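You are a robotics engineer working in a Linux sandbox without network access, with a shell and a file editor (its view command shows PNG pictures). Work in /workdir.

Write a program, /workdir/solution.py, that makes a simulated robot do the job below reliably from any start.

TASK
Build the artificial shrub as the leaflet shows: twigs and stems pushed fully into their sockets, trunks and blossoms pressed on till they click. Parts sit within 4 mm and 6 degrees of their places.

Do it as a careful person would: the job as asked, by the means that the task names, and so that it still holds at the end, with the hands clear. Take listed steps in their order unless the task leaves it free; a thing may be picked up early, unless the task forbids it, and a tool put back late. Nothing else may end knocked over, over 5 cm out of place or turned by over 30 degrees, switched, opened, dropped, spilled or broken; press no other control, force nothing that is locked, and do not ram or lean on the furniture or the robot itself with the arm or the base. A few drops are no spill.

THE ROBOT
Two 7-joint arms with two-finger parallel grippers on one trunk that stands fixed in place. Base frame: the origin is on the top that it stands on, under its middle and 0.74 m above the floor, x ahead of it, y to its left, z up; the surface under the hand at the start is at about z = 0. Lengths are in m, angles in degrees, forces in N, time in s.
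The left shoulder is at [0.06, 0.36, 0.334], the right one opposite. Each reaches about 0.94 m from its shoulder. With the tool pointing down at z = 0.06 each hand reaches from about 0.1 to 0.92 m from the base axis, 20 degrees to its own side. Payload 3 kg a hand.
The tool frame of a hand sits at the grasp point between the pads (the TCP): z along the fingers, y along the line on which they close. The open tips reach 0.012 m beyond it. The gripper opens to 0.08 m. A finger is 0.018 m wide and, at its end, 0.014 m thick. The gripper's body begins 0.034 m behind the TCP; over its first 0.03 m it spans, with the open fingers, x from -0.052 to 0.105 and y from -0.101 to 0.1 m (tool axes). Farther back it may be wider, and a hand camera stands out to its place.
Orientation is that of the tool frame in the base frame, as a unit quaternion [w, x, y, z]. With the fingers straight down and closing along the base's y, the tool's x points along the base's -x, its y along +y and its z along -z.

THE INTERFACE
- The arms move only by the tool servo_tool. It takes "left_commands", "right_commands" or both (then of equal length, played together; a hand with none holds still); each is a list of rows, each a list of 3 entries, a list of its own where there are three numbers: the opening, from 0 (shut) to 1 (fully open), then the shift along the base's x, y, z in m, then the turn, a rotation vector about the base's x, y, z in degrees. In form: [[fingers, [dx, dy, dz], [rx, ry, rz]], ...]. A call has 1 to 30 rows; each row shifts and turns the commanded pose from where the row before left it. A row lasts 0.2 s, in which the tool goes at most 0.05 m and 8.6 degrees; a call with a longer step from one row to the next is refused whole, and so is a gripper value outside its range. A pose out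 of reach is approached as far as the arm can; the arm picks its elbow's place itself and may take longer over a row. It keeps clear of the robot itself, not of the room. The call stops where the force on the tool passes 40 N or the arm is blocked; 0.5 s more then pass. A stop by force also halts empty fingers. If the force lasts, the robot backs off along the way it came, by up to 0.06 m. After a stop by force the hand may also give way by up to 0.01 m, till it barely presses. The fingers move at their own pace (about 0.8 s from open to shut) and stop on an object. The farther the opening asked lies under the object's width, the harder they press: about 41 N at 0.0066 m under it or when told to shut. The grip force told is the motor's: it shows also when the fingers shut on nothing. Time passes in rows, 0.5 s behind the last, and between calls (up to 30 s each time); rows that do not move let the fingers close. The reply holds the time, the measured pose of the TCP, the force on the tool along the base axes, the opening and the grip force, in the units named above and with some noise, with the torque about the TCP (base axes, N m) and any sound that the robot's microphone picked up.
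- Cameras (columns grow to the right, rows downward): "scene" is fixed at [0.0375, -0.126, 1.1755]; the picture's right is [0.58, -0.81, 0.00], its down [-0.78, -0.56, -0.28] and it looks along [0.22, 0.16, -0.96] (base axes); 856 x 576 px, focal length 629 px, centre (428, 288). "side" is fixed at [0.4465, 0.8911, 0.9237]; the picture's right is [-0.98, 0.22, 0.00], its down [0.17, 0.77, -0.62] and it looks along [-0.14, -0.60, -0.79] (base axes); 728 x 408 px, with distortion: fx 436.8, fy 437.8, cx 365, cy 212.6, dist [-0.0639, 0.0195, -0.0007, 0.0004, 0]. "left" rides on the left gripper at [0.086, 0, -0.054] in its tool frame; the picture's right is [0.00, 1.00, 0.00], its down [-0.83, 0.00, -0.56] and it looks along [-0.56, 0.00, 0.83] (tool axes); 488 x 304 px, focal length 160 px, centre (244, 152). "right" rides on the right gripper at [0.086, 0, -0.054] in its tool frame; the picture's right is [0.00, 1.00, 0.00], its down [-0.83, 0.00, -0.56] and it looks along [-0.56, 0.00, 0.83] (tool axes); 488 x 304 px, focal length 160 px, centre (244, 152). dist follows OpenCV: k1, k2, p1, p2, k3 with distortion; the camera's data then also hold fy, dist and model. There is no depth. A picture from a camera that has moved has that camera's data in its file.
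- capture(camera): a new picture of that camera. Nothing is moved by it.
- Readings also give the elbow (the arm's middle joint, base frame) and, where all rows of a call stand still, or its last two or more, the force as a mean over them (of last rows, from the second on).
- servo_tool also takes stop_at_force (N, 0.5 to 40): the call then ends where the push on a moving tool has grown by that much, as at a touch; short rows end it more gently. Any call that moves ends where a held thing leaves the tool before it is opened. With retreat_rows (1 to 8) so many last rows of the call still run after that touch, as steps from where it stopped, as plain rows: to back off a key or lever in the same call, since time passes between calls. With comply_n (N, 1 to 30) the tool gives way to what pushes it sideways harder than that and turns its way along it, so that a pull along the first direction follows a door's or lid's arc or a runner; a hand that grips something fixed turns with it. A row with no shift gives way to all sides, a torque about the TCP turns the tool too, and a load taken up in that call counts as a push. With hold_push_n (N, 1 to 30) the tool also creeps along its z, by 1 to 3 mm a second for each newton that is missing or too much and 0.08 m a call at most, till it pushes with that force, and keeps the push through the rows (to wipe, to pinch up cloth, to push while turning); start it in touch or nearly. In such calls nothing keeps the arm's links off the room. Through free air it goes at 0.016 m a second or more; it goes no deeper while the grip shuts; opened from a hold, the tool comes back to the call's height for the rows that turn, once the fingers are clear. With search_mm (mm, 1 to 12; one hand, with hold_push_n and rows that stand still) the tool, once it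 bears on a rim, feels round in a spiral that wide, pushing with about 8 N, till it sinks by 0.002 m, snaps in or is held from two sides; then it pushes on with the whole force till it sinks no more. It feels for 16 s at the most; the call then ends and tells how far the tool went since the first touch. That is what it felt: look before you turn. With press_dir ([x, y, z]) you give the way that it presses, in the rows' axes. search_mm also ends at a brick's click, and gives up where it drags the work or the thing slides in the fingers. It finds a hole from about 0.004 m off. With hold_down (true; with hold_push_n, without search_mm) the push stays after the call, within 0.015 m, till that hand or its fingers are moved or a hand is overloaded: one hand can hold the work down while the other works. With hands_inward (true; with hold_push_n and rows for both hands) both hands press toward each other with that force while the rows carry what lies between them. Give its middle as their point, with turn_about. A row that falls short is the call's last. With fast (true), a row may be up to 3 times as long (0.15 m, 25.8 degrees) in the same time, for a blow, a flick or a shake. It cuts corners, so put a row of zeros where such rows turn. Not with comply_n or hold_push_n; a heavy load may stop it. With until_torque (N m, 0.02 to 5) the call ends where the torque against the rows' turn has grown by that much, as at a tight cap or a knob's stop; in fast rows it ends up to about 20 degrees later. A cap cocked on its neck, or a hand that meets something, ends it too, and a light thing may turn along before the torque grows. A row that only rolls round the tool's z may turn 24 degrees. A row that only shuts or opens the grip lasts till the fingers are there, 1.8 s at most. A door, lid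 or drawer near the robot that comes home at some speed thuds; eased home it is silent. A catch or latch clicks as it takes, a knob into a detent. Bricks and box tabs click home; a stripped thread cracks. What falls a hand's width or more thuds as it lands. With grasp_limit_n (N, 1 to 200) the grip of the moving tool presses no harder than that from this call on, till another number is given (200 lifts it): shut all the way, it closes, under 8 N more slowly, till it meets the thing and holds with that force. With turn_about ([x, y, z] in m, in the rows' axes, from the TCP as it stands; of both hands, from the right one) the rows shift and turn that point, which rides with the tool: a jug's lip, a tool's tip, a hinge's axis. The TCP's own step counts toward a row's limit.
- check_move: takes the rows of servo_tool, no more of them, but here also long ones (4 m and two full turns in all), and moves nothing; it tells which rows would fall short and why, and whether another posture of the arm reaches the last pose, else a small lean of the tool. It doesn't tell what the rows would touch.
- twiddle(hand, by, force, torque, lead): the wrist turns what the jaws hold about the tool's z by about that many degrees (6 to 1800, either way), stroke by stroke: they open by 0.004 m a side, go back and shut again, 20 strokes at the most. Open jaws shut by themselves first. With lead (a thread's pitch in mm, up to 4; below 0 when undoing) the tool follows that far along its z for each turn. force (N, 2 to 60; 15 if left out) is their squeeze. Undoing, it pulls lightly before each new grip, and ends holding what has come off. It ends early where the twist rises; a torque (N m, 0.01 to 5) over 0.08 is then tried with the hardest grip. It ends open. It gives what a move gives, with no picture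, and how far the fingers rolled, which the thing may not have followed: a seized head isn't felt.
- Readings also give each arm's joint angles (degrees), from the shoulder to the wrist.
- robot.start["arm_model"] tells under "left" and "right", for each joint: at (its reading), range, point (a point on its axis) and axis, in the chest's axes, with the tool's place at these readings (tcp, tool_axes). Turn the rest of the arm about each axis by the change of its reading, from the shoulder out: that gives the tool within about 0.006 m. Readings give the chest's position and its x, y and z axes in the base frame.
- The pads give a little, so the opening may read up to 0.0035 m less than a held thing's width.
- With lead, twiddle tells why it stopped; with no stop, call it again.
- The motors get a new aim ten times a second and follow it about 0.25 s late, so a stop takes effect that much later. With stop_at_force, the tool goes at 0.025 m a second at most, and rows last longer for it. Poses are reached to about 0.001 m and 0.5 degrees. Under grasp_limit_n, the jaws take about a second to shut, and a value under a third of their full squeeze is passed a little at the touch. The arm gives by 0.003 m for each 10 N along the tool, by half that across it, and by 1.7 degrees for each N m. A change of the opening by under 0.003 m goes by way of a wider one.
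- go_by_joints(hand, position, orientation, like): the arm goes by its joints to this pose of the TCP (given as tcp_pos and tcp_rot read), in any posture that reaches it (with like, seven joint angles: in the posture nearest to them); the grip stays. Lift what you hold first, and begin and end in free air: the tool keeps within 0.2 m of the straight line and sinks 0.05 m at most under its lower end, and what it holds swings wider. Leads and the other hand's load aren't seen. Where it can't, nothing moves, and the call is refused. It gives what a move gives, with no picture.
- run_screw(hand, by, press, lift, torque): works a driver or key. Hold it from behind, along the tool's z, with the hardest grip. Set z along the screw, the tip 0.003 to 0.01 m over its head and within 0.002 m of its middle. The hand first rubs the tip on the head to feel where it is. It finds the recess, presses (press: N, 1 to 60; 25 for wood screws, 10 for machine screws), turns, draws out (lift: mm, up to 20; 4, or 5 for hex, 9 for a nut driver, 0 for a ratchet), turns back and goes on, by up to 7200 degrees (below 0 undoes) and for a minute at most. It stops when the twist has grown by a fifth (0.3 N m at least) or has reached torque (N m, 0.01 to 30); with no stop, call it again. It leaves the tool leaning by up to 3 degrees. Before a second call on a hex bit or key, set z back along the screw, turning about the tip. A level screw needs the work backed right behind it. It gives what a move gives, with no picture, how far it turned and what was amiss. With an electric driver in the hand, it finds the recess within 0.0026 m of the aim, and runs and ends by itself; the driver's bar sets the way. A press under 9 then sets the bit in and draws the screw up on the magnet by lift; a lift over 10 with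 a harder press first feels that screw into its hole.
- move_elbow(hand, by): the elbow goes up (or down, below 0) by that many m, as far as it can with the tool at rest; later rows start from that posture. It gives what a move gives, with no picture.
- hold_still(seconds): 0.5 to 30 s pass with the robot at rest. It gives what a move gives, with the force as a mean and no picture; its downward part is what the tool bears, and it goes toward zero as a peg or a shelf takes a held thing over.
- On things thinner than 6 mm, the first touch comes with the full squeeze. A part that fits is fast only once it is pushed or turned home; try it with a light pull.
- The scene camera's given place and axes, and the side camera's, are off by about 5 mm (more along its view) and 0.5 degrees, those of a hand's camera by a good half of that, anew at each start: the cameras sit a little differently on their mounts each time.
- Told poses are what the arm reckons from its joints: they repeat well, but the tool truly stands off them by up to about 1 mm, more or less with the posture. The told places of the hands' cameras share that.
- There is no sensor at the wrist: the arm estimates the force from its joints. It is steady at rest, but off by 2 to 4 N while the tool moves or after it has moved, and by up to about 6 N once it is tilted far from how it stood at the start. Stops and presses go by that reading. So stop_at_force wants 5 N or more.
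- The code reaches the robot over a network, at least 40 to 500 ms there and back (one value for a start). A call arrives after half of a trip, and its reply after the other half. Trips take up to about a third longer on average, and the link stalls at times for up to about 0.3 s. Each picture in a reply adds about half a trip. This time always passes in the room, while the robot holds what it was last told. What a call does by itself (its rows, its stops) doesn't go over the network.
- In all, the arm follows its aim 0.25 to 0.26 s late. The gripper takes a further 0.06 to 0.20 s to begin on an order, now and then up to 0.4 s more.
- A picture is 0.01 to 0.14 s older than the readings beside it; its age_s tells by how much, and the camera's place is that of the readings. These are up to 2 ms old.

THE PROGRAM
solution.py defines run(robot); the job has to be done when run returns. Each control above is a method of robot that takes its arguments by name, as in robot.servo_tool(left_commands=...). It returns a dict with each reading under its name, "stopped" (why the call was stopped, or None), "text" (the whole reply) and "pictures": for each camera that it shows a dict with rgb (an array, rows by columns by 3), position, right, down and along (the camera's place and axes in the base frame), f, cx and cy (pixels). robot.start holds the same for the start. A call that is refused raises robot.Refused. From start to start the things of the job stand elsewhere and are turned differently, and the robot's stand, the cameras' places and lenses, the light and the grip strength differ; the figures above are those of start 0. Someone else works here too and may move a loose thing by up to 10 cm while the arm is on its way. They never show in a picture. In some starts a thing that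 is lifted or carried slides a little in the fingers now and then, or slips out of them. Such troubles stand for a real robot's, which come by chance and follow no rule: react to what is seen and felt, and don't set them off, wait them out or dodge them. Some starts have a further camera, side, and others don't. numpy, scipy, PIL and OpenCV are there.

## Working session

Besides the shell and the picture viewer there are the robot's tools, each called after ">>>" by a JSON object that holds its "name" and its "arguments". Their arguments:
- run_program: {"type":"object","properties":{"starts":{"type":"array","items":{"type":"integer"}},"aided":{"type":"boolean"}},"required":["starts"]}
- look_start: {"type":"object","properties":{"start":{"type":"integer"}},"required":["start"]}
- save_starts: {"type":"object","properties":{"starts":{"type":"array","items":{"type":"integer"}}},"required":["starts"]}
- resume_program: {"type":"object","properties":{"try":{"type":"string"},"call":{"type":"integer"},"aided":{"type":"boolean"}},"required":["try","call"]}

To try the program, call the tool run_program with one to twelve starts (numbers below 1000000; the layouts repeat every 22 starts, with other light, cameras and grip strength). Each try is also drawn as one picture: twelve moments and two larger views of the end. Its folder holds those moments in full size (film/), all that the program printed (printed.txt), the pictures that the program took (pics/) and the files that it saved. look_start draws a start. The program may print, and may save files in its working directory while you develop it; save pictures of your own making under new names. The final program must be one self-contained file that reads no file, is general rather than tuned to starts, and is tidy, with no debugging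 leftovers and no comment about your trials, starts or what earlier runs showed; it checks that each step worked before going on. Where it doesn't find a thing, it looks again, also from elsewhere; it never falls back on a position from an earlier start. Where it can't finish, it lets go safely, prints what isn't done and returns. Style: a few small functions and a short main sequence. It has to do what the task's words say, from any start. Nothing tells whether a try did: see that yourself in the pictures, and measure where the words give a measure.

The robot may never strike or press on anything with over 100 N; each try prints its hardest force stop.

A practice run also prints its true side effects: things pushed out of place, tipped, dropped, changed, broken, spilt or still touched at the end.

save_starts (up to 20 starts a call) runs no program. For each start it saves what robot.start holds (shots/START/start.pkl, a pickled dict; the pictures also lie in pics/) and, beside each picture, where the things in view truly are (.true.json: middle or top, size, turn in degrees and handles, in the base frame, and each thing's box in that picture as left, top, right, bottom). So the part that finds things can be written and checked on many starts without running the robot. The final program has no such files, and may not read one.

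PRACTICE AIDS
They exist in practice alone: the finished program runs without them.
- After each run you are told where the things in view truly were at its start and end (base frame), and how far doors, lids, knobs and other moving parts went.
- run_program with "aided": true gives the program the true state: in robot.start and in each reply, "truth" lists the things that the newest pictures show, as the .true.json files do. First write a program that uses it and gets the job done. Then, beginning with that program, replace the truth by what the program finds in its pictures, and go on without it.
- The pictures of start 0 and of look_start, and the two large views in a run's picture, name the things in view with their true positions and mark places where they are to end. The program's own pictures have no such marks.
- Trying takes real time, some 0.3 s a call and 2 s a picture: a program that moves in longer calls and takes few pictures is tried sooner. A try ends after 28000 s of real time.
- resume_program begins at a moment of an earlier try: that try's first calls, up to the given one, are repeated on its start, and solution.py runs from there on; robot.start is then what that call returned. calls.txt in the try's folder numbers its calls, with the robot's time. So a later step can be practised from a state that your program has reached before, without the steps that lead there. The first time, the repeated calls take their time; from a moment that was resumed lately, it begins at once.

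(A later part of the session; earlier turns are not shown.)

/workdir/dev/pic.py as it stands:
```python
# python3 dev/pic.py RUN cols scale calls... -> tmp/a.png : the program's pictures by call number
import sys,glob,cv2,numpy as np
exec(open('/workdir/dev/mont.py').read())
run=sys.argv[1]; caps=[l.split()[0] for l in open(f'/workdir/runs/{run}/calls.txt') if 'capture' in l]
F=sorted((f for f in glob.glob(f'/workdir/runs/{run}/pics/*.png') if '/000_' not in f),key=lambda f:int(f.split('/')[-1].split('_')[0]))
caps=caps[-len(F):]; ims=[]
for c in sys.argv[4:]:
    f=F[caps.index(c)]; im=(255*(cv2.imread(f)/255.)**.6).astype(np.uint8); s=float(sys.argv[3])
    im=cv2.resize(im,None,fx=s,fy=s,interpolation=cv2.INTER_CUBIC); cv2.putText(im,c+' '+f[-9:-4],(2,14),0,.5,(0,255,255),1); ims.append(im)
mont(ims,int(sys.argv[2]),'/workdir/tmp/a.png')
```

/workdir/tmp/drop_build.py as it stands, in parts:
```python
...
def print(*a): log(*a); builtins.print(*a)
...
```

>>> {"name": "run_program", "arguments": {"starts": [167,168,169,170,171,172,173,174,175,176,182,196]}}

```text
start 167: the program ran to its end; ended at 1036 s after 729 calls; force stops 0; side effects: none; picture: runs/089_start167/film.png
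truly, at the start (base frame, m): green moss ring middle [0.229, -0.369, 0.008], turned -117.0 degrees; leafy twig middle [0.536, 0.481, 0.076], turned -144.0 degrees; leafy twig middle [0.508, 0.361, 0.086], turned -47.0 degrees; leafy twig middle [0.335, 0.199, 0.076], turned 170.0 degrees; leafy twig middle [0.46, 0.071, 0.076], turned 68.0 degrees; flower stem middle [0.305, -0.108, 0.045], turned 95.0 degrees; flower stem middle [0.286, -0.249, 0.045], turned -76.0 degrees; flower stem middle [0.409, -0.361, 0.045], turned 159.0 degrees; long lower trunk middle [0.23, 0.442, 0.053], turned -45.0 degrees; short upper trunk middle [0.214, 0.081, 0.04], turned 74.0 degrees; pink camellia blossom middle [0.438, -0.241, 0.015], turned -85.0 degrees; pink camellia blossom middle [0.159, -0.055, 0.015], turned -30.0 degrees; pink camellia blossom middle [0.047, -0.207, 0.015], turned -161.0 degrees; weighted white planter middle [0.32, 0.05, 0.04], turned -90.0 degrees; leaflet middle [0.612, -0.303, 0.133], turned -90.0 degrees; stem block middle [0.36, -0.19, 0.013], turned -90.0 degrees
truly, at the end (base frame, m): green moss ring middle [0.32, 0.051, 0.074], turned 178.0 degrees; leafy twig middle [0.243, 0.05, 0.179], turned -109.0 degrees; leafy twig middle [0.397, 0.051, 0.179], turned -49.0 degrees; leafy twig middle [0.321, 0.136, 0.136], turned 115.0 degrees; leafy twig middle [0.32, -0.036, 0.136], turned -5.0 degrees; flower stem middle [0.32, 0.05, 0.253], turned -150.0 degrees; flower stem middle [0.321, 0.001, 0.214], turned -72.0 degrees; flower stem middle [0.32, 0.099, 0.214], turned -7.0 degrees; long lower trunk middle [0.32, 0.05, 0.111], turned -90.0 degrees; short upper trunk middle [0.32, 0.05, 0.188], turned -89.0 degrees; pink camellia blossom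 middle [0.319, 0.138, 0.246], turned 128.0 degrees; pink camellia blossom middle [0.321, -0.038, 0.246], turned -179.0 degrees; pink camellia blossom middle [0.32, 0.05, 0.303], turned -47.0 degrees
The shrub is built.

start 168: the program ran to its end; ended at 933 s after 644 calls; force stops 0; side effects: none; picture: runs/089_start168/film.png
truly, at the start (base frame, m): green moss ring middle [0.54, -0.059, 0.008], turned -152.0 degrees; leafy twig middle [0.533, 0.356, 0.076], turned 71.0 degrees; leafy twig middle [0.168, 0.474, 0.076], turned -64.0 degrees; leafy twig middle [0.388, 0.273, 0.076], turned -16.0 degrees; leafy twig middle [0.497, 0.073, 0.076], turned 35.0 degrees; flower stem middle [0.431, -0.069, 0.045], turned -89.0 degrees; flower stem middle [0.201, -0.286, 0.045], turned -170.0 degrees; flower stem middle [0.362, -0.278, 0.045], turned 119.0 degrees; long lower trunk middle [0.2, 0.308, 0.053], turned 94.0 degrees; short upper trunk middle [0.147, 0.201, 0.04], turned 109.0 degrees; pink camellia blossom middle [0.3, -0.437, 0.015], turned 51.0 degrees; pink camellia blossom middle [0.181, 0.098, 0.015], turned 9.0 degrees; pink camellia blossom middle [0.151, -0.065, 0.015], turned -105.0 degrees; leaflet middle [0.599, -0.329, 0.133], turned -90.0 degrees; twig block middle [0.348, 0.307, 0.013], turned -91.0 degrees; stem block middle [0.344, -0.151, 0.013], turned -86.0 degrees
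truly, at the end (base frame, m): green moss ring middle [0.319, 0.05, 0.074], turned -132.0 degrees; leafy twig middle [0.32, 0.136, 0.136], turned 115.0 degrees; leafy twig middle [0.397, 0.051, 0.179], turned -65.0 degrees; leafy twig middle [0.243, 0.049, 0.179], turned 131.0 degrees; leafy twig middle [0.321, -0.036, 0.136], turned -115.0 degrees; flower stem middle [0.319, 0.099, 0.214], turned -42.0 degrees; flower stem middle [0.32, 0.05, 0.253], turned -150.0 degrees; flower stem middle [0.321, 0.001, 0.214], turned 137.0 degrees; long lower trunk middle [0.32, 0.05, 0.111], turned 90.0 degrees; short upper trunk middle [0.32, 0.05, 0.188], turned 91.0 degrees; pink camellia blossom middle [0.321, -0.038, 0.246], turned 111.0 degrees; pink camellia blossom middle [0.32, 0.05, 0.303], turned -37.0 degrees; pink camellia blossom middle [0.318, 0.138, 0.246], turned -32.0 degrees
The shrub is built.

start 169: the program ran to its end; ended at 1310 s after 934 calls; force stops 0; side effects: none; picture: runs/089_start169/film.png
truly, at the start (base frame, m): green moss ring middle [0.276, -0.51, 0.008], turned -68.0 degrees; leafy twig middle [0.385, 0.253, 0.086], turned -45.0 degrees; leafy twig middle [0.385, 0.161, 0.086], turned -45.0 degrees; leafy twig middle [0.385, 0.069, 0.086], turned -45.0 degrees; leafy twig middle [0.447, -0.186, 0.076], turned -1.0 degrees; flower stem middle [0.36, -0.302, 0.055], turned -45.0 degrees; flower stem middle [0.444, -0.426, 0.045], turned 58.0 degrees; flower stem middle [0.251, -0.376, 0.045], turned 107.0 degrees; long lower trunk middle [0.164, -0.044, 0.053], turned 98.0 degrees; short upper trunk middle [0.273, 0.275, 0.04], turned -113.0 degrees; pink camellia blossom middle [0.18, -0.476, 0.015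], turned 128.0 degrees; pink camellia blossom middle [0.206, -0.162, 0.015], turned -154.0 degrees; pink camellia blossom middle [0.184, -0.271, 0.015], turned -16.0 degrees; stem block middle [0.36, -0.39, 0.013], turned -90.0 degrees; leaflet middle [0.61, -0.504, 0.133], turned -89.0 degrees; weighted white planter middle [0.32, -0.15, 0.04], turned -90.0 degrees
truly, at the end (base frame, m): green moss ring middle [0.32, -0.15, 0.074], turned -28.0 degrees; leafy twig middle [0.397, -0.15, 0.179], turned -89.0 degrees; leafy twig middle [0.32, -0.064, 0.136], turned -16.0 degrees; leafy twig middle [0.321, -0.236, 0.136], turned -147.0 degrees; leafy twig middle [0.243, -0.15, 0.179], turned -69.0 degrees; flower stem middle [0.32, -0.101, 0.214], turned -1.0 degrees; flower stem middle [0.321, -0.199, 0.214], turned 73.0 degrees; flower stem middle [0.32, -0.15, 0.253], turned -90.0 degrees; long lower trunk middle [0.32, -0.15, 0.111], turned 90.0 degrees; short upper trunk middle [0.32, -0.15, 0.188], turned -90.0 degrees; pink camellia blossom middle [0.32, -0.15, 0.303], turned -1.0 degrees; pink camellia blossom middle [0.321, -0.238, 0.246], turned 161.0 degrees; pink camellia blossom middle [0.32, -0.062, 0.246], turned 14.0 degrees
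Setback: the ring is not in the fingers as it was.
Setback: the stem is not in the fingers as it was.
Setback: the blossom is not where it was.
Setback: the blossom and its seat are not seen well.
The shrub is built.

start 170: the program ran to its end; ended at 869 s after 657 calls; force stops 0; side effects: none; picture: runs/089_start170/film.png
truly, at the start (base frame, m): green moss ring middle [0.198, -0.107, 0.008], turned 94.0 degrees; leafy twig middle [0.421, 0.425, 0.076], turned -49.0 degrees; leafy twig middle [0.367, 0.294, 0.086], turned -47.0 degrees; leafy twig middle [0.363, 0.202, 0.086], turned -47.0 degrees; leafy twig middle [0.36, 0.11, 0.086], turned -47.0 degrees; flower stem middle [0.197, -0.505, 0.045], turned -4.0 degrees; flower stem middle [0.367, -0.272, 0.055], turned -40.0 degrees; flower stem middle [0.304, -0.518, 0.045], turned -135.0 degrees; long lower trunk middle [0.152, 0.117, 0.053], turned 114.0 degrees; short upper trunk middle [0.463, 0.178, 0.04], turned -78.0 degrees; pink camellia blossom middle [0.27, -0.195, 0.015], turned -82.0 degrees; pink camellia blossom middle [0.177, -0.42, 0.015], turned -49.0 degrees; pink camellia blossom middle [0.076, -0.214, 0.015], turned -110.0 degrees; leaflet middle [0.563, -0.433, 0.133], turned -95.0 degrees; stem block middle [0.367, -0.272, 0.013], turned -85.0 degrees; twig block middle [0.365, 0.248, 0.013], turned -92.0 degrees
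truly, at the end (base frame, m): green moss ring middle [0.32, -0.05, 0.074], turned 106.0 degrees; leafy twig middle [0.243, -0.049, 0.179], turned -131.0 degrees; leafy twig middle [0.397, -0.051, 0.179], turned -91.0 degrees; leafy twig middle [0.321, 0.036, 0.136], turned 4.0 degrees; leafy twig middle [0.32, -0.136, 0.136], turned -115.0 degrees; flower stem middle [0.32, -0.05, 0.253], turned 104.0 degrees; flower stem middle [0.32, -0.099, 0.214], turned -41.0 degrees; flower stem middle [0.32, -0.001, 0.214], turned 108.0 degrees; long lower trunk middle [0.32, -0.05, 0.111], turned 90.0 degrees; short upper trunk middle [0.32, -0.05, 0.188], turned -90.0 degrees; pink camellia blossom middle [0.32, 0.038, 0.246], turned 33.0 degrees; pink camellia blossom middle [0.32, -0.05, 0.303], turned 101.0 degrees; pink camellia blossom middle [0.321, -0.138, 0.246], turned -48.0 degrees
The shrub is built.

start 171: the program ran to its end; ended at 815 s after 601 calls; force stops 0; side effects: none; picture: runs/089_start171/film.png
truly, at the start (base frame, m): green moss ring middle [0.139, -0.087, 0.008], turned 62.0 degrees; leafy twig middle [0.376, 0.613, 0.076], turned 3.0 degrees; leafy twig middle [0.584, 0.461, 0.076], turned -141.0 degrees; leafy twig middle [0.486, 0.338, 0.086], turned -64.0 degrees; leafy twig middle [0.457, 0.251, 0.086], turned -64.0 degrees; flower stem middle [0.178, 0.039, 0.045], turned 178.0 degrees; flower stem middle [0.412, -0.095, 0.045], turned -111.0 degrees; flower stem middle [0.411, -0.268, 0.045], turned 113.0 degrees; long lower trunk middle [0.14, 0.144, 0.053], turned 146.0 degrees; short upper trunk middle [0.21, 0.538, 0.04], turned -139.0 degrees; pink camellia blossom middle [0.275, -0.013, 0.015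], turned -107.0 degrees; pink camellia blossom middle [0.287, -0.359, 0.015], turned 117.0 degrees; pink camellia blossom middle [0.066, -0.226, 0.015], turned 46.0 degrees; twig block middle [0.501, 0.382, 0.013], turned -109.0 degrees; leaflet middle [0.585, -0.192, 0.133], turned -88.0 degrees; stem block middle [0.356, -0.075, 0.013], turned -90.0 degrees
truly, at the end (base frame, m): green moss ring middle [0.319, 0.149, 0.074], turned 103.0 degrees; leafy twig middle [0.397, 0.15, 0.179], turned -69.0 degrees; leafy twig middle [0.321, 0.236, 0.136], turned -66.0 degrees; leafy twig middle [0.32, 0.064, 0.136], turned -148.0 degrees; leafy twig middle [0.243, 0.151, 0.179], turned -112.0 degrees; flower stem middle [0.32, 0.15, 0.253], turned 150.0 degrees; flower stem middle [0.32, 0.199, 0.214], turned -88.0 degrees; flower stem middle [0.32, 0.101, 0.214], turned 127.0 degrees; long lower trunk middle [0.32, 0.15, 0.111], turned 89.0 degrees; short upper trunk middle [0.32, 0.15, 0.188], turned 90.0 degrees; pink camellia blossom middle [0.319, 0.062, 0.246], turned 159.0 degrees; pink camellia blossom middle [0.321, 0.238, 0.246], turned 72.0 degrees; pink camellia blossom middle [0.32, 0.15, 0.303], turned -172.0 degrees
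The shrub is built.

start 172: the program ran to its end; ended at 878 s after 650 calls; force stops 0; side effects: none; picture: runs/089_start172/film.png
truly, at the start (base frame, m): green moss ring middle [0.213, -0.274, 0.008], turned 94.0 degrees; leafy twig middle [0.258, 0.522, 0.076], turned 138.0 degrees; leafy twig middle [0.43, 0.38, 0.086], turned -47.0 degrees; leafy twig middle [0.428, 0.288, 0.086], turned -47.0 degrees; leafy twig middle [0.457, 0.051, 0.076], turned 94.0 degrees; flower stem middle [0.156, 0.039, 0.045], turned -37.0 degrees; flower stem middle [0.237, -0.12, 0.045], turned 44.0 degrees; flower stem middle [0.378, -0.374, 0.045], turned -59.0 degrees; long lower trunk middle [0.115, 0.2, 0.053], turned 46.0 degrees; short upper trunk middle [0.258, 0.223, 0.04], turned 56.0 degrees; pink camellia blossom middle [0.439, -0.125, 0.015], turned 108.0 degrees; pink camellia blossom middle [0.088, -0.222, 0.015], turned -83.0 degrees; pink camellia blossom middle [0.241, -0.36, 0.015], turned 162.0 degrees; leaflet middle [0.619, -0.263, 0.133], turned -92.0 degrees; stem block middle [0.36, -0.19, 0.013], turned -90.0 degrees; twig block middle [0.429, 0.334, 0.013], turned -92.0 degrees
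truly, at the end (base frame, m): green moss ring middle [0.32, 0.049, 0.074], turned -6.0 degrees; leafy twig middle [0.397, 0.05, 0.179], turned -97.0 degrees; leafy twig middle [0.32, -0.036, 0.136], turned 5.0 degrees; leafy twig middle [0.243, 0.05, 0.179], turned 131.0 degrees; leafy twig middle [0.321, 0.136, 0.136], turned 115.0 degrees; flower stem middle [0.32, 0.05, 0.253], turned 14.0 degrees; flower stem middle [0.32, 0.001, 0.214], turned 28.0 degrees; flower stem middle [0.32, 0.099, 0.214], turned 137.0 degrees; long lower trunk middle [0.32, 0.05, 0.111], turned 90.0 degrees; short upper trunk middle [0.32, 0.05, 0.188], turned 90.0 degrees; pink camellia blossom middle [0.32, 0.138, 0.246], turned -63.0 degrees; pink camellia blossom middle [0.32, -0.038, 0.246], turned -25.0 degrees; pink camellia blossom middle [0.32, 0.05, 0.303], turned -169.0 degrees
The shrub is built.

start 173: the program ran to its end; ended at 847 s after 673 calls; force stops 0; side effects: none; picture: runs/089_start173/film.png
truly, at the start (base frame, m): green moss ring middle [0.275, -0.394, 0.008], turned 121.0 degrees; leafy twig middle [0.46, 0.505, 0.076], turned -95.0 degrees; leafy twig middle [0.203, 0.46, 0.076], turned 62.0 degrees; leafy twig middle [0.152, 0.139, 0.076], turned -171.0 degrees; leafy twig middle [0.499, 0.101, 0.076], turned -144.0 degrees; flower stem middle [0.45, -0.065, 0.045], turned 83.0 degrees; flower stem middle [0.094, -0.149, 0.045], turned -148.0 degrees; flower stem middle [0.362, -0.246, 0.055], turned -37.0 degrees; long lower trunk middle [0.279, 0.33, 0.061], turned -91.0 degrees; short upper trunk middle [0.461, 0.291, 0.04], turned 75.0 degrees; pink camellia blossom middle [0.12, 0.046, 0.015], turned 160.0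 degrees; pink camellia blossom middle [0.228, -0.197, 0.015], turned 99.0 degrees; pink camellia blossom middle [0.443, -0.343, 0.015], turned -81.0 degrees; leaflet middle [0.609, -0.334, 0.133], turned -93.0 degrees; weighted white planter middle [0.32, 0.05, 0.04], turned -90.0 degrees
truly, at the end (base frame, m): green moss ring middle [0.321, 0.049, 0.074], turned 41.0 degrees; leafy twig middle [0.243, 0.049, 0.179], turned -111.0 degrees; leafy twig middle [0.397, 0.05, 0.179], turned -117.0 degrees; leafy twig middle [0.321, -0.036, 0.136], turned -114.0 degrees; leafy twig middle [0.32, 0.136, 0.136], turned -65.0 degrees; flower stem middle [0.32, 0.099, 0.214], turned 137.0 degrees; flower stem middle [0.32, 0.001, 0.214], turned -144.0 degrees; flower stem middle [0.32, 0.05, 0.253], turned -30.0 degrees; long lower trunk middle [0.32, 0.05, 0.111], turned -90.0 degrees; short upper trunk middle [0.32, 0.05, 0.188], turned 90.0 degrees; pink camellia blossom middle [0.32, -0.038, 0.246], turned -161.0 degrees; pink camellia blossom middle [0.32, 0.05, 0.303], turned 136.0 degrees; pink camellia blossom middle [0.319, 0.138, 0.246], turned -175.0 degrees
Setback: the blossom is not where it was.
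The shrub is built.

start 174: the program ran to its end; ended at 800 s after 635 calls; force stops 0; side effects: none; picture: runs/089_start174/film.png
truly, at the start (base frame, m): green moss ring middle [0.141, -0.579, 0.008], turned -39.0 degrees; leafy twig middle [0.345, 0.287, 0.076], turned 62.0 degrees; leafy twig middle [0.597, 0.161, 0.076], turned -141.0 degrees; leafy twig middle [0.407, 0.034, 0.076], turned -9.0 degrees; leafy twig middle [0.14, -0.094, 0.076], turned -100.0 degrees; flower stem middle [0.336, -0.367, 0.045], turned -175.0 degrees; flower stem middle [0.108, -0.215, 0.045], turned 164.0 degrees; flower stem middle [0.391, -0.458, 0.032], turned 149.0 degrees; long lower trunk middle [0.111, 0.187, 0.022], turned -112.0 degrees; short upper trunk middle [0.308, 0.11, 0.04], turned 66.0 degrees; pink camellia blossom middle [0.206, -0.253, 0.015], turned -11.0 degrees; pink camellia blossom middle [0.281, -0.453, 0.015], turned -123.0 degrees; pink camellia blossom middle [0.356, -0.602, 0.015], turned 5.0 degrees; leaflet middle [0.578, -0.363, 0.133], turned -90.0 degrees; weighted white planter middle [0.32, -0.15, 0.04], turned -90.0 degrees; stem block middle [0.4, -0.385, 0.013], turned -73.0 degrees
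truly, at the end (base frame, m): green moss ring middle [0.319, -0.15, 0.074], turned 81.0 degrees; leafy twig middle [0.319, -0.064, 0.136], turned 33.0 degrees; leafy twig middle [0.243, -0.151, 0.179], turned 162.0 degrees; leafy twig middle [0.321, -0.236, 0.136], turned -147.0 degrees; leafy twig middle [0.397, -0.15, 0.179], turned -111.0 degrees; flower stem middle [0.32, -0.15, 0.253], turned -105.0 degrees; flower stem middle [0.32, -0.101, 0.214], turned -172.0 degrees; flower stem middle [0.32, -0.199, 0.214], turned -7.0 degrees; long lower trunk middle [0.32, -0.15, 0.111], turned 90.0 degrees; short upper trunk middle [0.32, -0.15, 0.188], turned 90.0 degrees; pink camellia blossom middle [0.319, -0.062, 0.246], turned 58.0 degrees; pink camellia blossom middle [0.32, -0.15, 0.303], turned -48.0 degrees; pink camellia blossom middle [0.32, -0.238, 0.246], turned 19.0 degrees
The shrub is built.

start 175: the program ran to its end; ended at 873 s after 620 calls; force stops 0; side effects: none; picture: runs/089_start175/film.png
truly, at the start (base frame, m): green moss ring middle [0.342, -0.351, 0.008], turned -89.0 degrees; leafy twig middle [0.536, 0.495, 0.076], turned -38.0 degrees; leafy twig middle [0.278, 0.441, 0.076], turned 42.0 degrees; leafy twig middle [0.482, 0.275, 0.086], turned -27.0 degrees; leafy twig middle [0.511, 0.188, 0.086], turned -27.0 degrees; flower stem middle [0.5, 0.036, 0.045], turned 145.0 degrees; flower stem middle [0.298, -0.167, 0.045], turned 69.0 degrees; flower stem middle [0.331, -0.45, 0.045], turned -73.0 degrees; long lower trunk middle [0.216, 0.243, 0.053], turned -96.0 degrees; short upper trunk middle [0.141, 0.097, 0.04], turned -150.0 degrees; pink camellia blossom middle [0.188, 0.0, 0.015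], turned 154.0 degrees; pink camellia blossom middle [0.278, -0.068, 0.015], turned -43.0 degrees; pink camellia blossom middle [0.057, -0.205, 0.015], turned 143.0 degrees; leaflet middle [0.553, -0.306, 0.133], turned -91.0 degrees; stem block middle [0.36, -0.19, 0.013], turned -90.0 degrees; weighted white planter middle [0.32, 0.05, 0.04], turned -90.0 degrees
truly, at the end (base frame, m): green moss ring middle [0.32, 0.051, 0.074], turned -109.0 degrees; leafy twig middle [0.321, 0.136, 0.136], turned -65.0 degrees; leafy twig middle [0.397, 0.05, 0.179], turned -131.0 degrees; leafy twig middle [0.243, 0.05, 0.179], turned 97.0 degrees; leafy twig middle [0.32, -0.036, 0.136], turned -147.0 degrees; flower stem middle [0.32, 0.099, 0.214], turned 43.0 degrees; flower stem middle [0.32, 0.001, 0.214], turned 71.0 degrees; flower stem middle [0.32, 0.05, 0.253], turned 30.0 degrees; long lower trunk middle [0.32, 0.05, 0.111], turned -90.0 degrees; short upper trunk middle [0.32, 0.05, 0.188], turned -90.0 degrees; pink camellia blossom middle [0.32, 0.05, 0.303], turned 108.0 degrees; pink camellia blossom middle [0.321, 0.138, 0.246], turned 2.0 degrees; pink camellia blossom middle [0.319, -0.038, 0.246], turned -172.0 degrees
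The shrub is built.

start 176: the program ran to its end; ended at 859 s after 670 calls; force stops 0; side effects: none; picture: runs/089_start176/film.png
truly, at the start (base frame, m): green moss ring middle [0.166, -0.014, 0.008], turned -78.0 degrees; leafy twig middle [0.276, 0.627, 0.076], turned 117.0 degrees; leafy twig middle [0.508, 0.479, 0.076], turned -49.0 degrees; leafy twig middle [0.174, 0.223, 0.076], turned -148.0 degrees; leafy twig middle [0.522, 0.302, 0.076], turned -122.0 degrees; flower stem middle [0.459, 0.13, 0.045], turned -5.0 degrees; flower stem middle [0.43, -0.064, 0.045], turned -137.0 degrees; flower stem middle [0.182, -0.15, 0.045], turned -169.0 degrees; long lower trunk middle [0.18, 0.461, 0.053], turned -130.0 degrees; short upper trunk middle [0.155, 0.08, 0.04], turned 21.0 degrees; pink camellia blossom middle [0.275, -0.002, 0.015], turned -133.0 degrees; pink camellia blossom middle [0.299, -0.199, 0.015], turned 135.0 degrees; pink camellia blossom middle [0.046, -0.23, 0.015], turned 132.0 degrees; leaflet middle [0.615, -0.193, 0.133], turned -88.0 degrees; twig block middle [0.37, 0.42, 0.013], turned -90.0 degrees; weighted white planter middle [0.32, 0.15, 0.04], turned -90.0 degrees
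truly, at the end (base frame, m): green moss ring middle [0.321, 0.15, 0.074], turned -111.0 degrees; leafy twig middle [0.397, 0.151, 0.179], turned -83.0 degrees; leafy twig middle [0.32, 0.236, 0.136], turned -65.0 degrees; leafy twig middle [0.32, 0.064, 0.136], turned 164.0 degrees; leafy twig middle [0.243, 0.151, 0.179], turned -69.0 degrees; flower stem middle [0.32, 0.101, 0.214], turned -71.0 degrees; flower stem middle [0.32, 0.199, 0.214], turned -32.0 degrees; flower stem middle [0.32, 0.15, 0.253], turned -150.0 degrees; long lower trunk middle [0.32, 0.15, 0.111], turned 90.0 degrees; short upper trunk middle [0.32, 0.15, 0.188], turned 90.0 degrees; pink camellia blossom middle [0.32, 0.062, 0.246], turned 60.0 degrees; pink camellia blossom middle [0.32, 0.238, 0.246], turned -61.0 degrees; pink camellia blossom middle [0.32, 0.15, 0.303], turned 74.0 degrees
The shrub is built.

start 182: the program ran to its end; ended at 1034 s after 789 calls; force stops 0; side effects: none; picture: runs/089_start182/film.png
truly, at the start (base frame, m): green moss ring middle [0.119, -0.598, 0.008], turned -28.0 degrees; leafy twig middle [0.38, 0.307, 0.076], turned -42.0 degrees; leafy twig middle [0.462, 0.18, 0.086], turned -29.0 degrees; leafy twig middle [0.488, 0.092, 0.086], turned -29.0 degrees; leafy twig middle [0.513, 0.003, 0.086], turned -29.0 degrees; flower stem middle [0.43, -0.345, 0.045], turned 88.0 degrees; flower stem middle [0.378, -0.515, 0.017], turned 137.0 degrees; flower stem middle [0.242, -0.551, 0.045], turned 20.0 degrees; long lower trunk middle [0.232, 0.259, 0.053], turned -177.0 degrees; short upper trunk middle [0.167, 0.057, 0.04], turned -93.0 degrees; pink camellia blossom middle [0.166, -0.178, 0.015], turned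 -169.0 degrees; pink camellia blossom middle [0.438, -0.232, 0.015], turned -150.0 degrees; pink camellia blossom middle [0.218, -0.299, 0.015], turned -178.0 degrees; leaflet middle [0.604, -0.44, 0.133], turned -87.0 degrees; twig block middle [0.475, 0.136, 0.013], turned -74.0 degrees; weighted white planter middle [0.32, -0.15, 0.04], turned -90.0 degrees
truly, at the end (base frame, m): green moss ring middle [0.32, -0.15, 0.074], turned 94.0 degrees; leafy twig middle [0.397, -0.151, 0.179], turned -90.0 degrees; leafy twig middle [0.321, -0.064, 0.136], turned -5.0 degrees; leafy twig middle [0.243, -0.149, 0.179], turned -112.0 degrees; leafy twig middle [0.32, -0.236, 0.136], turned -147.0 degrees; flower stem middle [0.32, -0.15, 0.253], turned 165.0 degrees; flower stem middle [0.32, -0.199, 0.214], turned -173.0 degrees; flower stem middle [0.32, -0.101, 0.214], turned -137.0 degrees; long lower trunk middle [0.32, -0.15, 0.111], turned 90.0 degrees; short upper trunk middle [0.32, -0.15, 0.188], turned -90.0 degrees; pink camellia blossom middle [0.321, -0.238, 0.246], turned -138.0 degrees; pink camellia blossom middle [0.32, -0.15, 0.303], turned -148.0 degrees; pink camellia blossom middle [0.32, -0.062, 0.246], turned -62.0 degrees
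Setback: the right arm was stopped.
Setback: the blossom has slid in the fingers.
The shrub is built.

start 196: the program ran to its end; ended at 945 s after 722 calls; force stops 0; side effects: none; picture: runs/089_start196/film.png
truly, at the start (base frame, m): green moss ring middle [0.141, -0.579, 0.008], turned -39.0 degrees; leafy twig middle [0.345, 0.287, 0.076], turned 62.0 degrees; leafy twig middle [0.597, 0.161, 0.076], turned -141.0 degrees; leafy twig middle [0.407, 0.034, 0.076], turned -9.0 degrees; leafy twig middle [0.14, -0.094, 0.076], turned -100.0 degrees; flower stem middle [0.336, -0.367, 0.045], turned -175.0 degrees; flower stem middle [0.108, -0.215, 0.045], turned 164.0 degrees; flower stem middle [0.391, -0.458, 0.032], turned 149.0 degrees; long lower trunk middle [0.111, 0.187, 0.022], turned -112.0 degrees; short upper trunk middle [0.308, 0.11, 0.04], turned 66.0 degrees; pink camellia blossom middle [0.206, -0.253, 0.015], turned -11.0 degrees; pink camellia blossom middle [0.281, -0.453, 0.015], turned -123.0 degrees; pink camellia blossom middle [0.356, -0.602, 0.015], turned 5.0 degrees; leaflet middle [0.578, -0.363, 0.133], turned -90.0 degrees; stem block middle [0.4, -0.385, 0.013], turned -73.0 degrees; weighted white planter middle [0.32, -0.15, 0.04], turned -90.0 degrees
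truly, at the end (base frame, m): green moss ring middle [0.32, -0.15, 0.074], turned 75.0 degrees; leafy twig middle [0.319, -0.064, 0.136], turned 33.0 degrees; leafy twig middle [0.243, -0.149, 0.179], turned 19.0 degrees; leafy twig middle [0.321, -0.236, 0.136], turned -147.0 degrees; leafy twig middle [0.397, -0.15, 0.179], turned -109.0 degrees; flower stem middle [0.32, -0.15, 0.253], turned -104.0 degrees; flower stem middle [0.32, -0.101, 0.214], turned -137.0 degrees; flower stem middle [0.32, -0.199, 0.214], turned -7.0 degrees; long lower trunk middle [0.32, -0.15, 0.111], turned 90.0 degrees; short upper trunk middle [0.32, -0.15, 0.188], turned 90.0 degrees; pink camellia blossom middle [0.32, -0.062, 0.246], turned 78.0 degrees; pink camellia blossom middle [0.32, -0.15, 0.303], turned -35.0 degrees; pink camellia blossom middle [0.32, -0.238, 0.246], turned -7.0 degrees
Setback: the ring is not where it was.
The shrub is built.
```

```bash
cd /workdir; cmp solution.py runs/089_start196/solution.py && echo "same as run"; head -32 solution.py; grep -n -i 'open(\|#dbg\|truth\|trial\|start [0-9]\|pickle\|imwrite' solution.py; for r in 169 182; do echo == $r; awk '{printf "%s%s", (NR>1 && $2-p>14)?"\n["$1" @"$2"] ":"", ($4=="capture"?"C":$4=="servo_tool"?"s":"g"); p=$2}' runs/089_start$r/calls.txt; echo; done
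python3 - <<'E'
import re,subprocess
for r in (169,182):
    L=[l.split() for l in open(f'/workdir/runs/089_start{r}/calls.txt')]
    caps=[int(l[0]) for l in L if l[-1]=='capture']
    s=''.join('C' if l[-1]=='capture' else 's' if l[-1]=='servo_tool' else 'g' for l in L)
    print(r,[[c for c in caps if c<=m.start()+1][-2:] for m in re.finditer(r'(g+C){12,}',s)])
E
```

```text
same as run
"""Builds the artificial shrub: moss ring, lower trunk, twigs, upper trunk, stems, blossoms.

Poses are 4 x 4 matrices in the base frame; lengths are in m and angles in degrees.
"""
import functools
import itertools
from collections import namedtuple

import cv2
import numpy as np
from scipy.spatial import ConvexHull, cKDTree
from scipy.spatial.transform import Rotation

X, Y, Z = np.eye(3)
CIRCLE = np.array([(np.cos(a), np.sin(a)) for a in np.radians(np.arange(0, 360, 30))])
RANDOM = np.random.default_rng(0)


class Trouble(Exception):
    """A step did not work."""


class NoWay(Trouble):
    """An arm found no way to a place."""


# ---------------------------------------------------------------- geometry

def unit(v):
    return np.asarray(v, float) / np.linalg.norm(v)


== 169
ssggCgCgCgCgCgCgCgCggCggCgCgCgCgCgCgC
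[38 @74.0] gggCggCggggCgggggCggCgCgggsggCssCsssCgggCsggggsssssCgggggCgCgCgCgCggCgCggCggCgCggCgCgCggCgCggC
[132 @237.7] gCggCggCggggggCggCggCsggCssCsssCgggCsCsCsssssssssssssCsggCssCsssCggCsCsCsssssCsssssCsssssCssssssssssssssssCsgggCssCsssCggggsssssCsgggCssCsssCggsssssCsggCssCsssCggsssssCsggCssCsssCgggggsssssCggsgggCssCsssCggCsCsCssssssssssssssssCggsggCssCsssCggggggCsCsCssssssssssssssssCssggggsgggCssCsssCggCsCsCsssssssssssssssCsggCssCsssCggCsCsCsssssssssssssssCsggCssCsssCggCsCsCsssssssssssCsggCssCsssCggCsCsCsssssssssssssssCsggggCssCsssCgggCsCsCsssssssssssssssCsgggCssCsssCgggCsgggsssssCggggggCgCgCgCgCgCgCgCggCgCggCgCgCggCgCgC
[643 @873.8] sggggCssCsssCggggCsCsCsssssssssssssssCsggCgggggCggCgCgCgCggCgCggCggggCgCgCgCggCggCgCgC
[729 @1010.6] sggCssCsssCggggCsCsCssssssssCsgggCssCsssCgCsCsCssssssssCsgggggCssCsssCgggCsggsssssCgggggCggCgCgCggCgCgCgCggCgCggCgCggCggCggCggC
[856 @1196.5] sgggCssCsssCggggCsCsCssssssssCggggCggCgCgCgCgCgCgCggCgCggCgCgCggCggCggC
[927 @1307.2] gg
== 182
ssggCgCgCgCgCggCggCggCgggCggCgCgggCggCggCgCggC
[47 @83.9] gCggCgCgggggCgCgCgggsggggCssCsssCgggCsCsCsssssssssssssCsgggCssCsssCgssggggggCgCggCgCgCgCgCgCggCgCggCgCgCgCgCggC
[158 @249.9] gCgCggCggggggCggCgCgggsggggCssCsssCgCsggCssCsssggggCggCsCsCssssssssssssssssCsggCssCsssCggggsssssCsgggggggggCssCsssCgggggggggggsssssCggggsgggCssCsssCggggCsCsCssssssssssssssssCggsggCssCsssCggsCsCsCssssssssssssssssCggggsgggCssCsssCggCssCsCsssssssssssssssCsggCssCsssCgCsCsCsssssssssssssssCsggggCssCsssCggCsCsCssssssssssssCsggggCssCsssCggCsCsCsssssssssssssssCsgggCssCsssCgggCsCsCsssssssssssssssCsggggCssCsssCgggCsCsCsssssssssssssssCsggCssCsssCgggCsgggsssssCgggggCgCggCgCggCgCgCgCggCgCgCgCgCggCggCgC
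[651 @873.8] sgggCssCsssCggggCsCsCssssssssCsgggCssCsssCggCsCsCssssssssCsgggggCssCsssCgggCsCsCsssssssssssCgggggCgCgCgCggCgCgCgCggCgCggCgCggCgggCgggCgCgg
169 [[], [78, 89], [592, 602], [664, 680], [802, 811], [876, 885]]
182 [[], [109, 113], [599, 609], [730, 742]]
```

View /workdir/runs/089_start169/film.png

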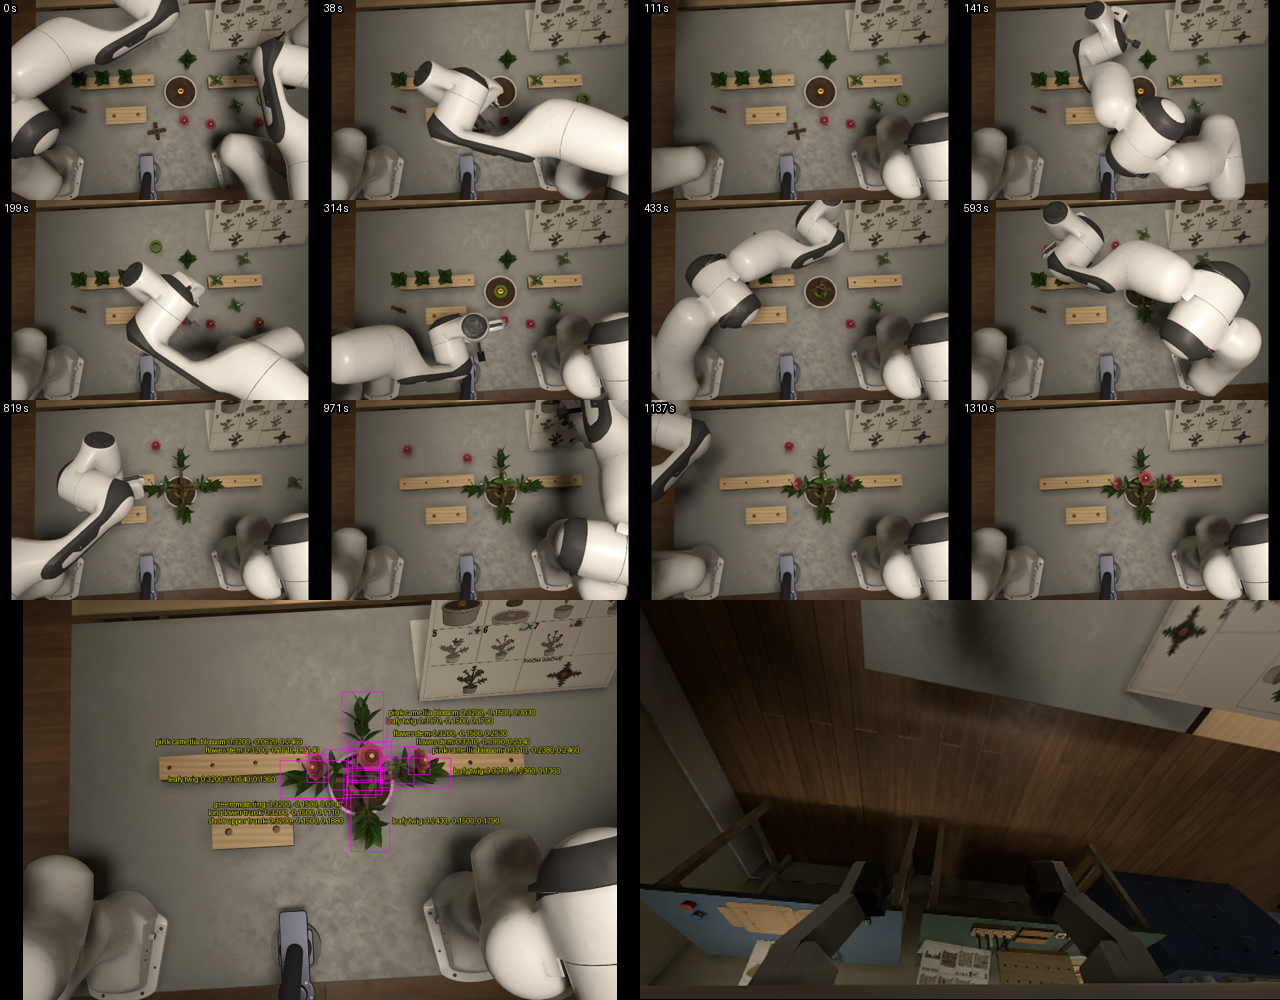

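```bash
cd /workdir; python3 dev/pic.py 089_start182 3 1 109 113 $(awk '$1>=120 && $1<=135 && $4=="capture"{printf "%s ",$1}' runs/089_start182/calls.txt | cut -d' ' -f1-4)
```

```text
(no output)
```

View /workdir/tmp/a.png

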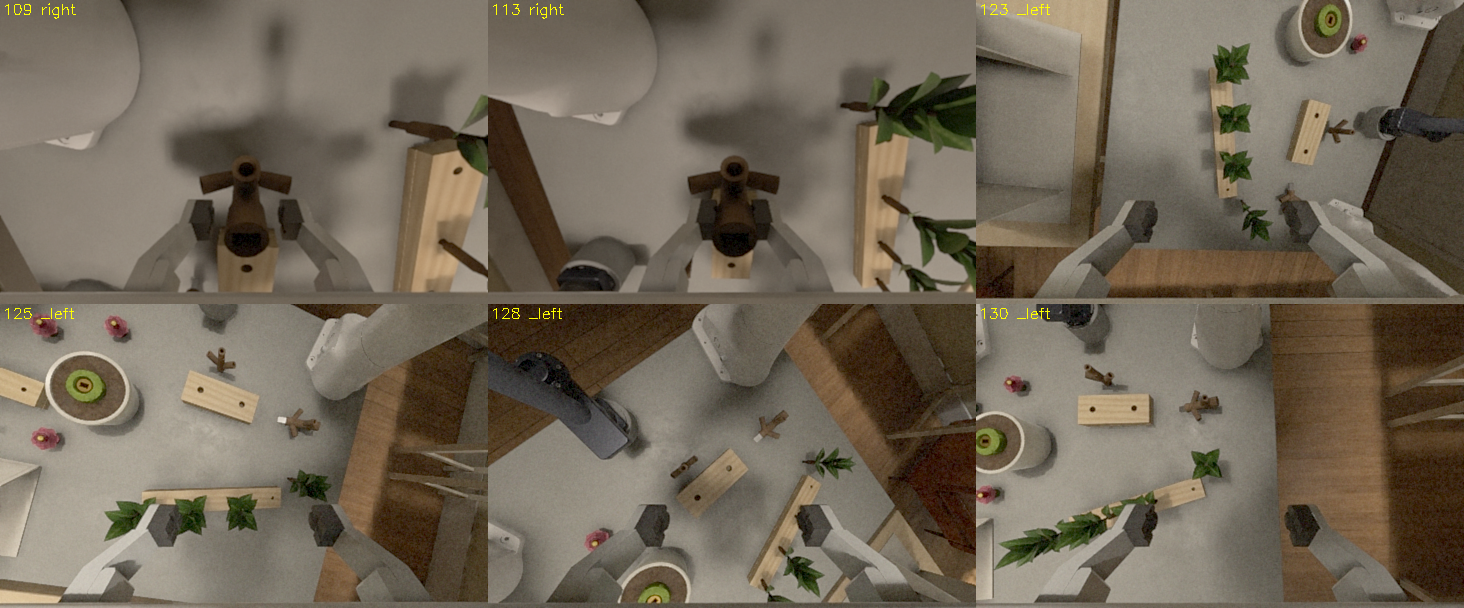

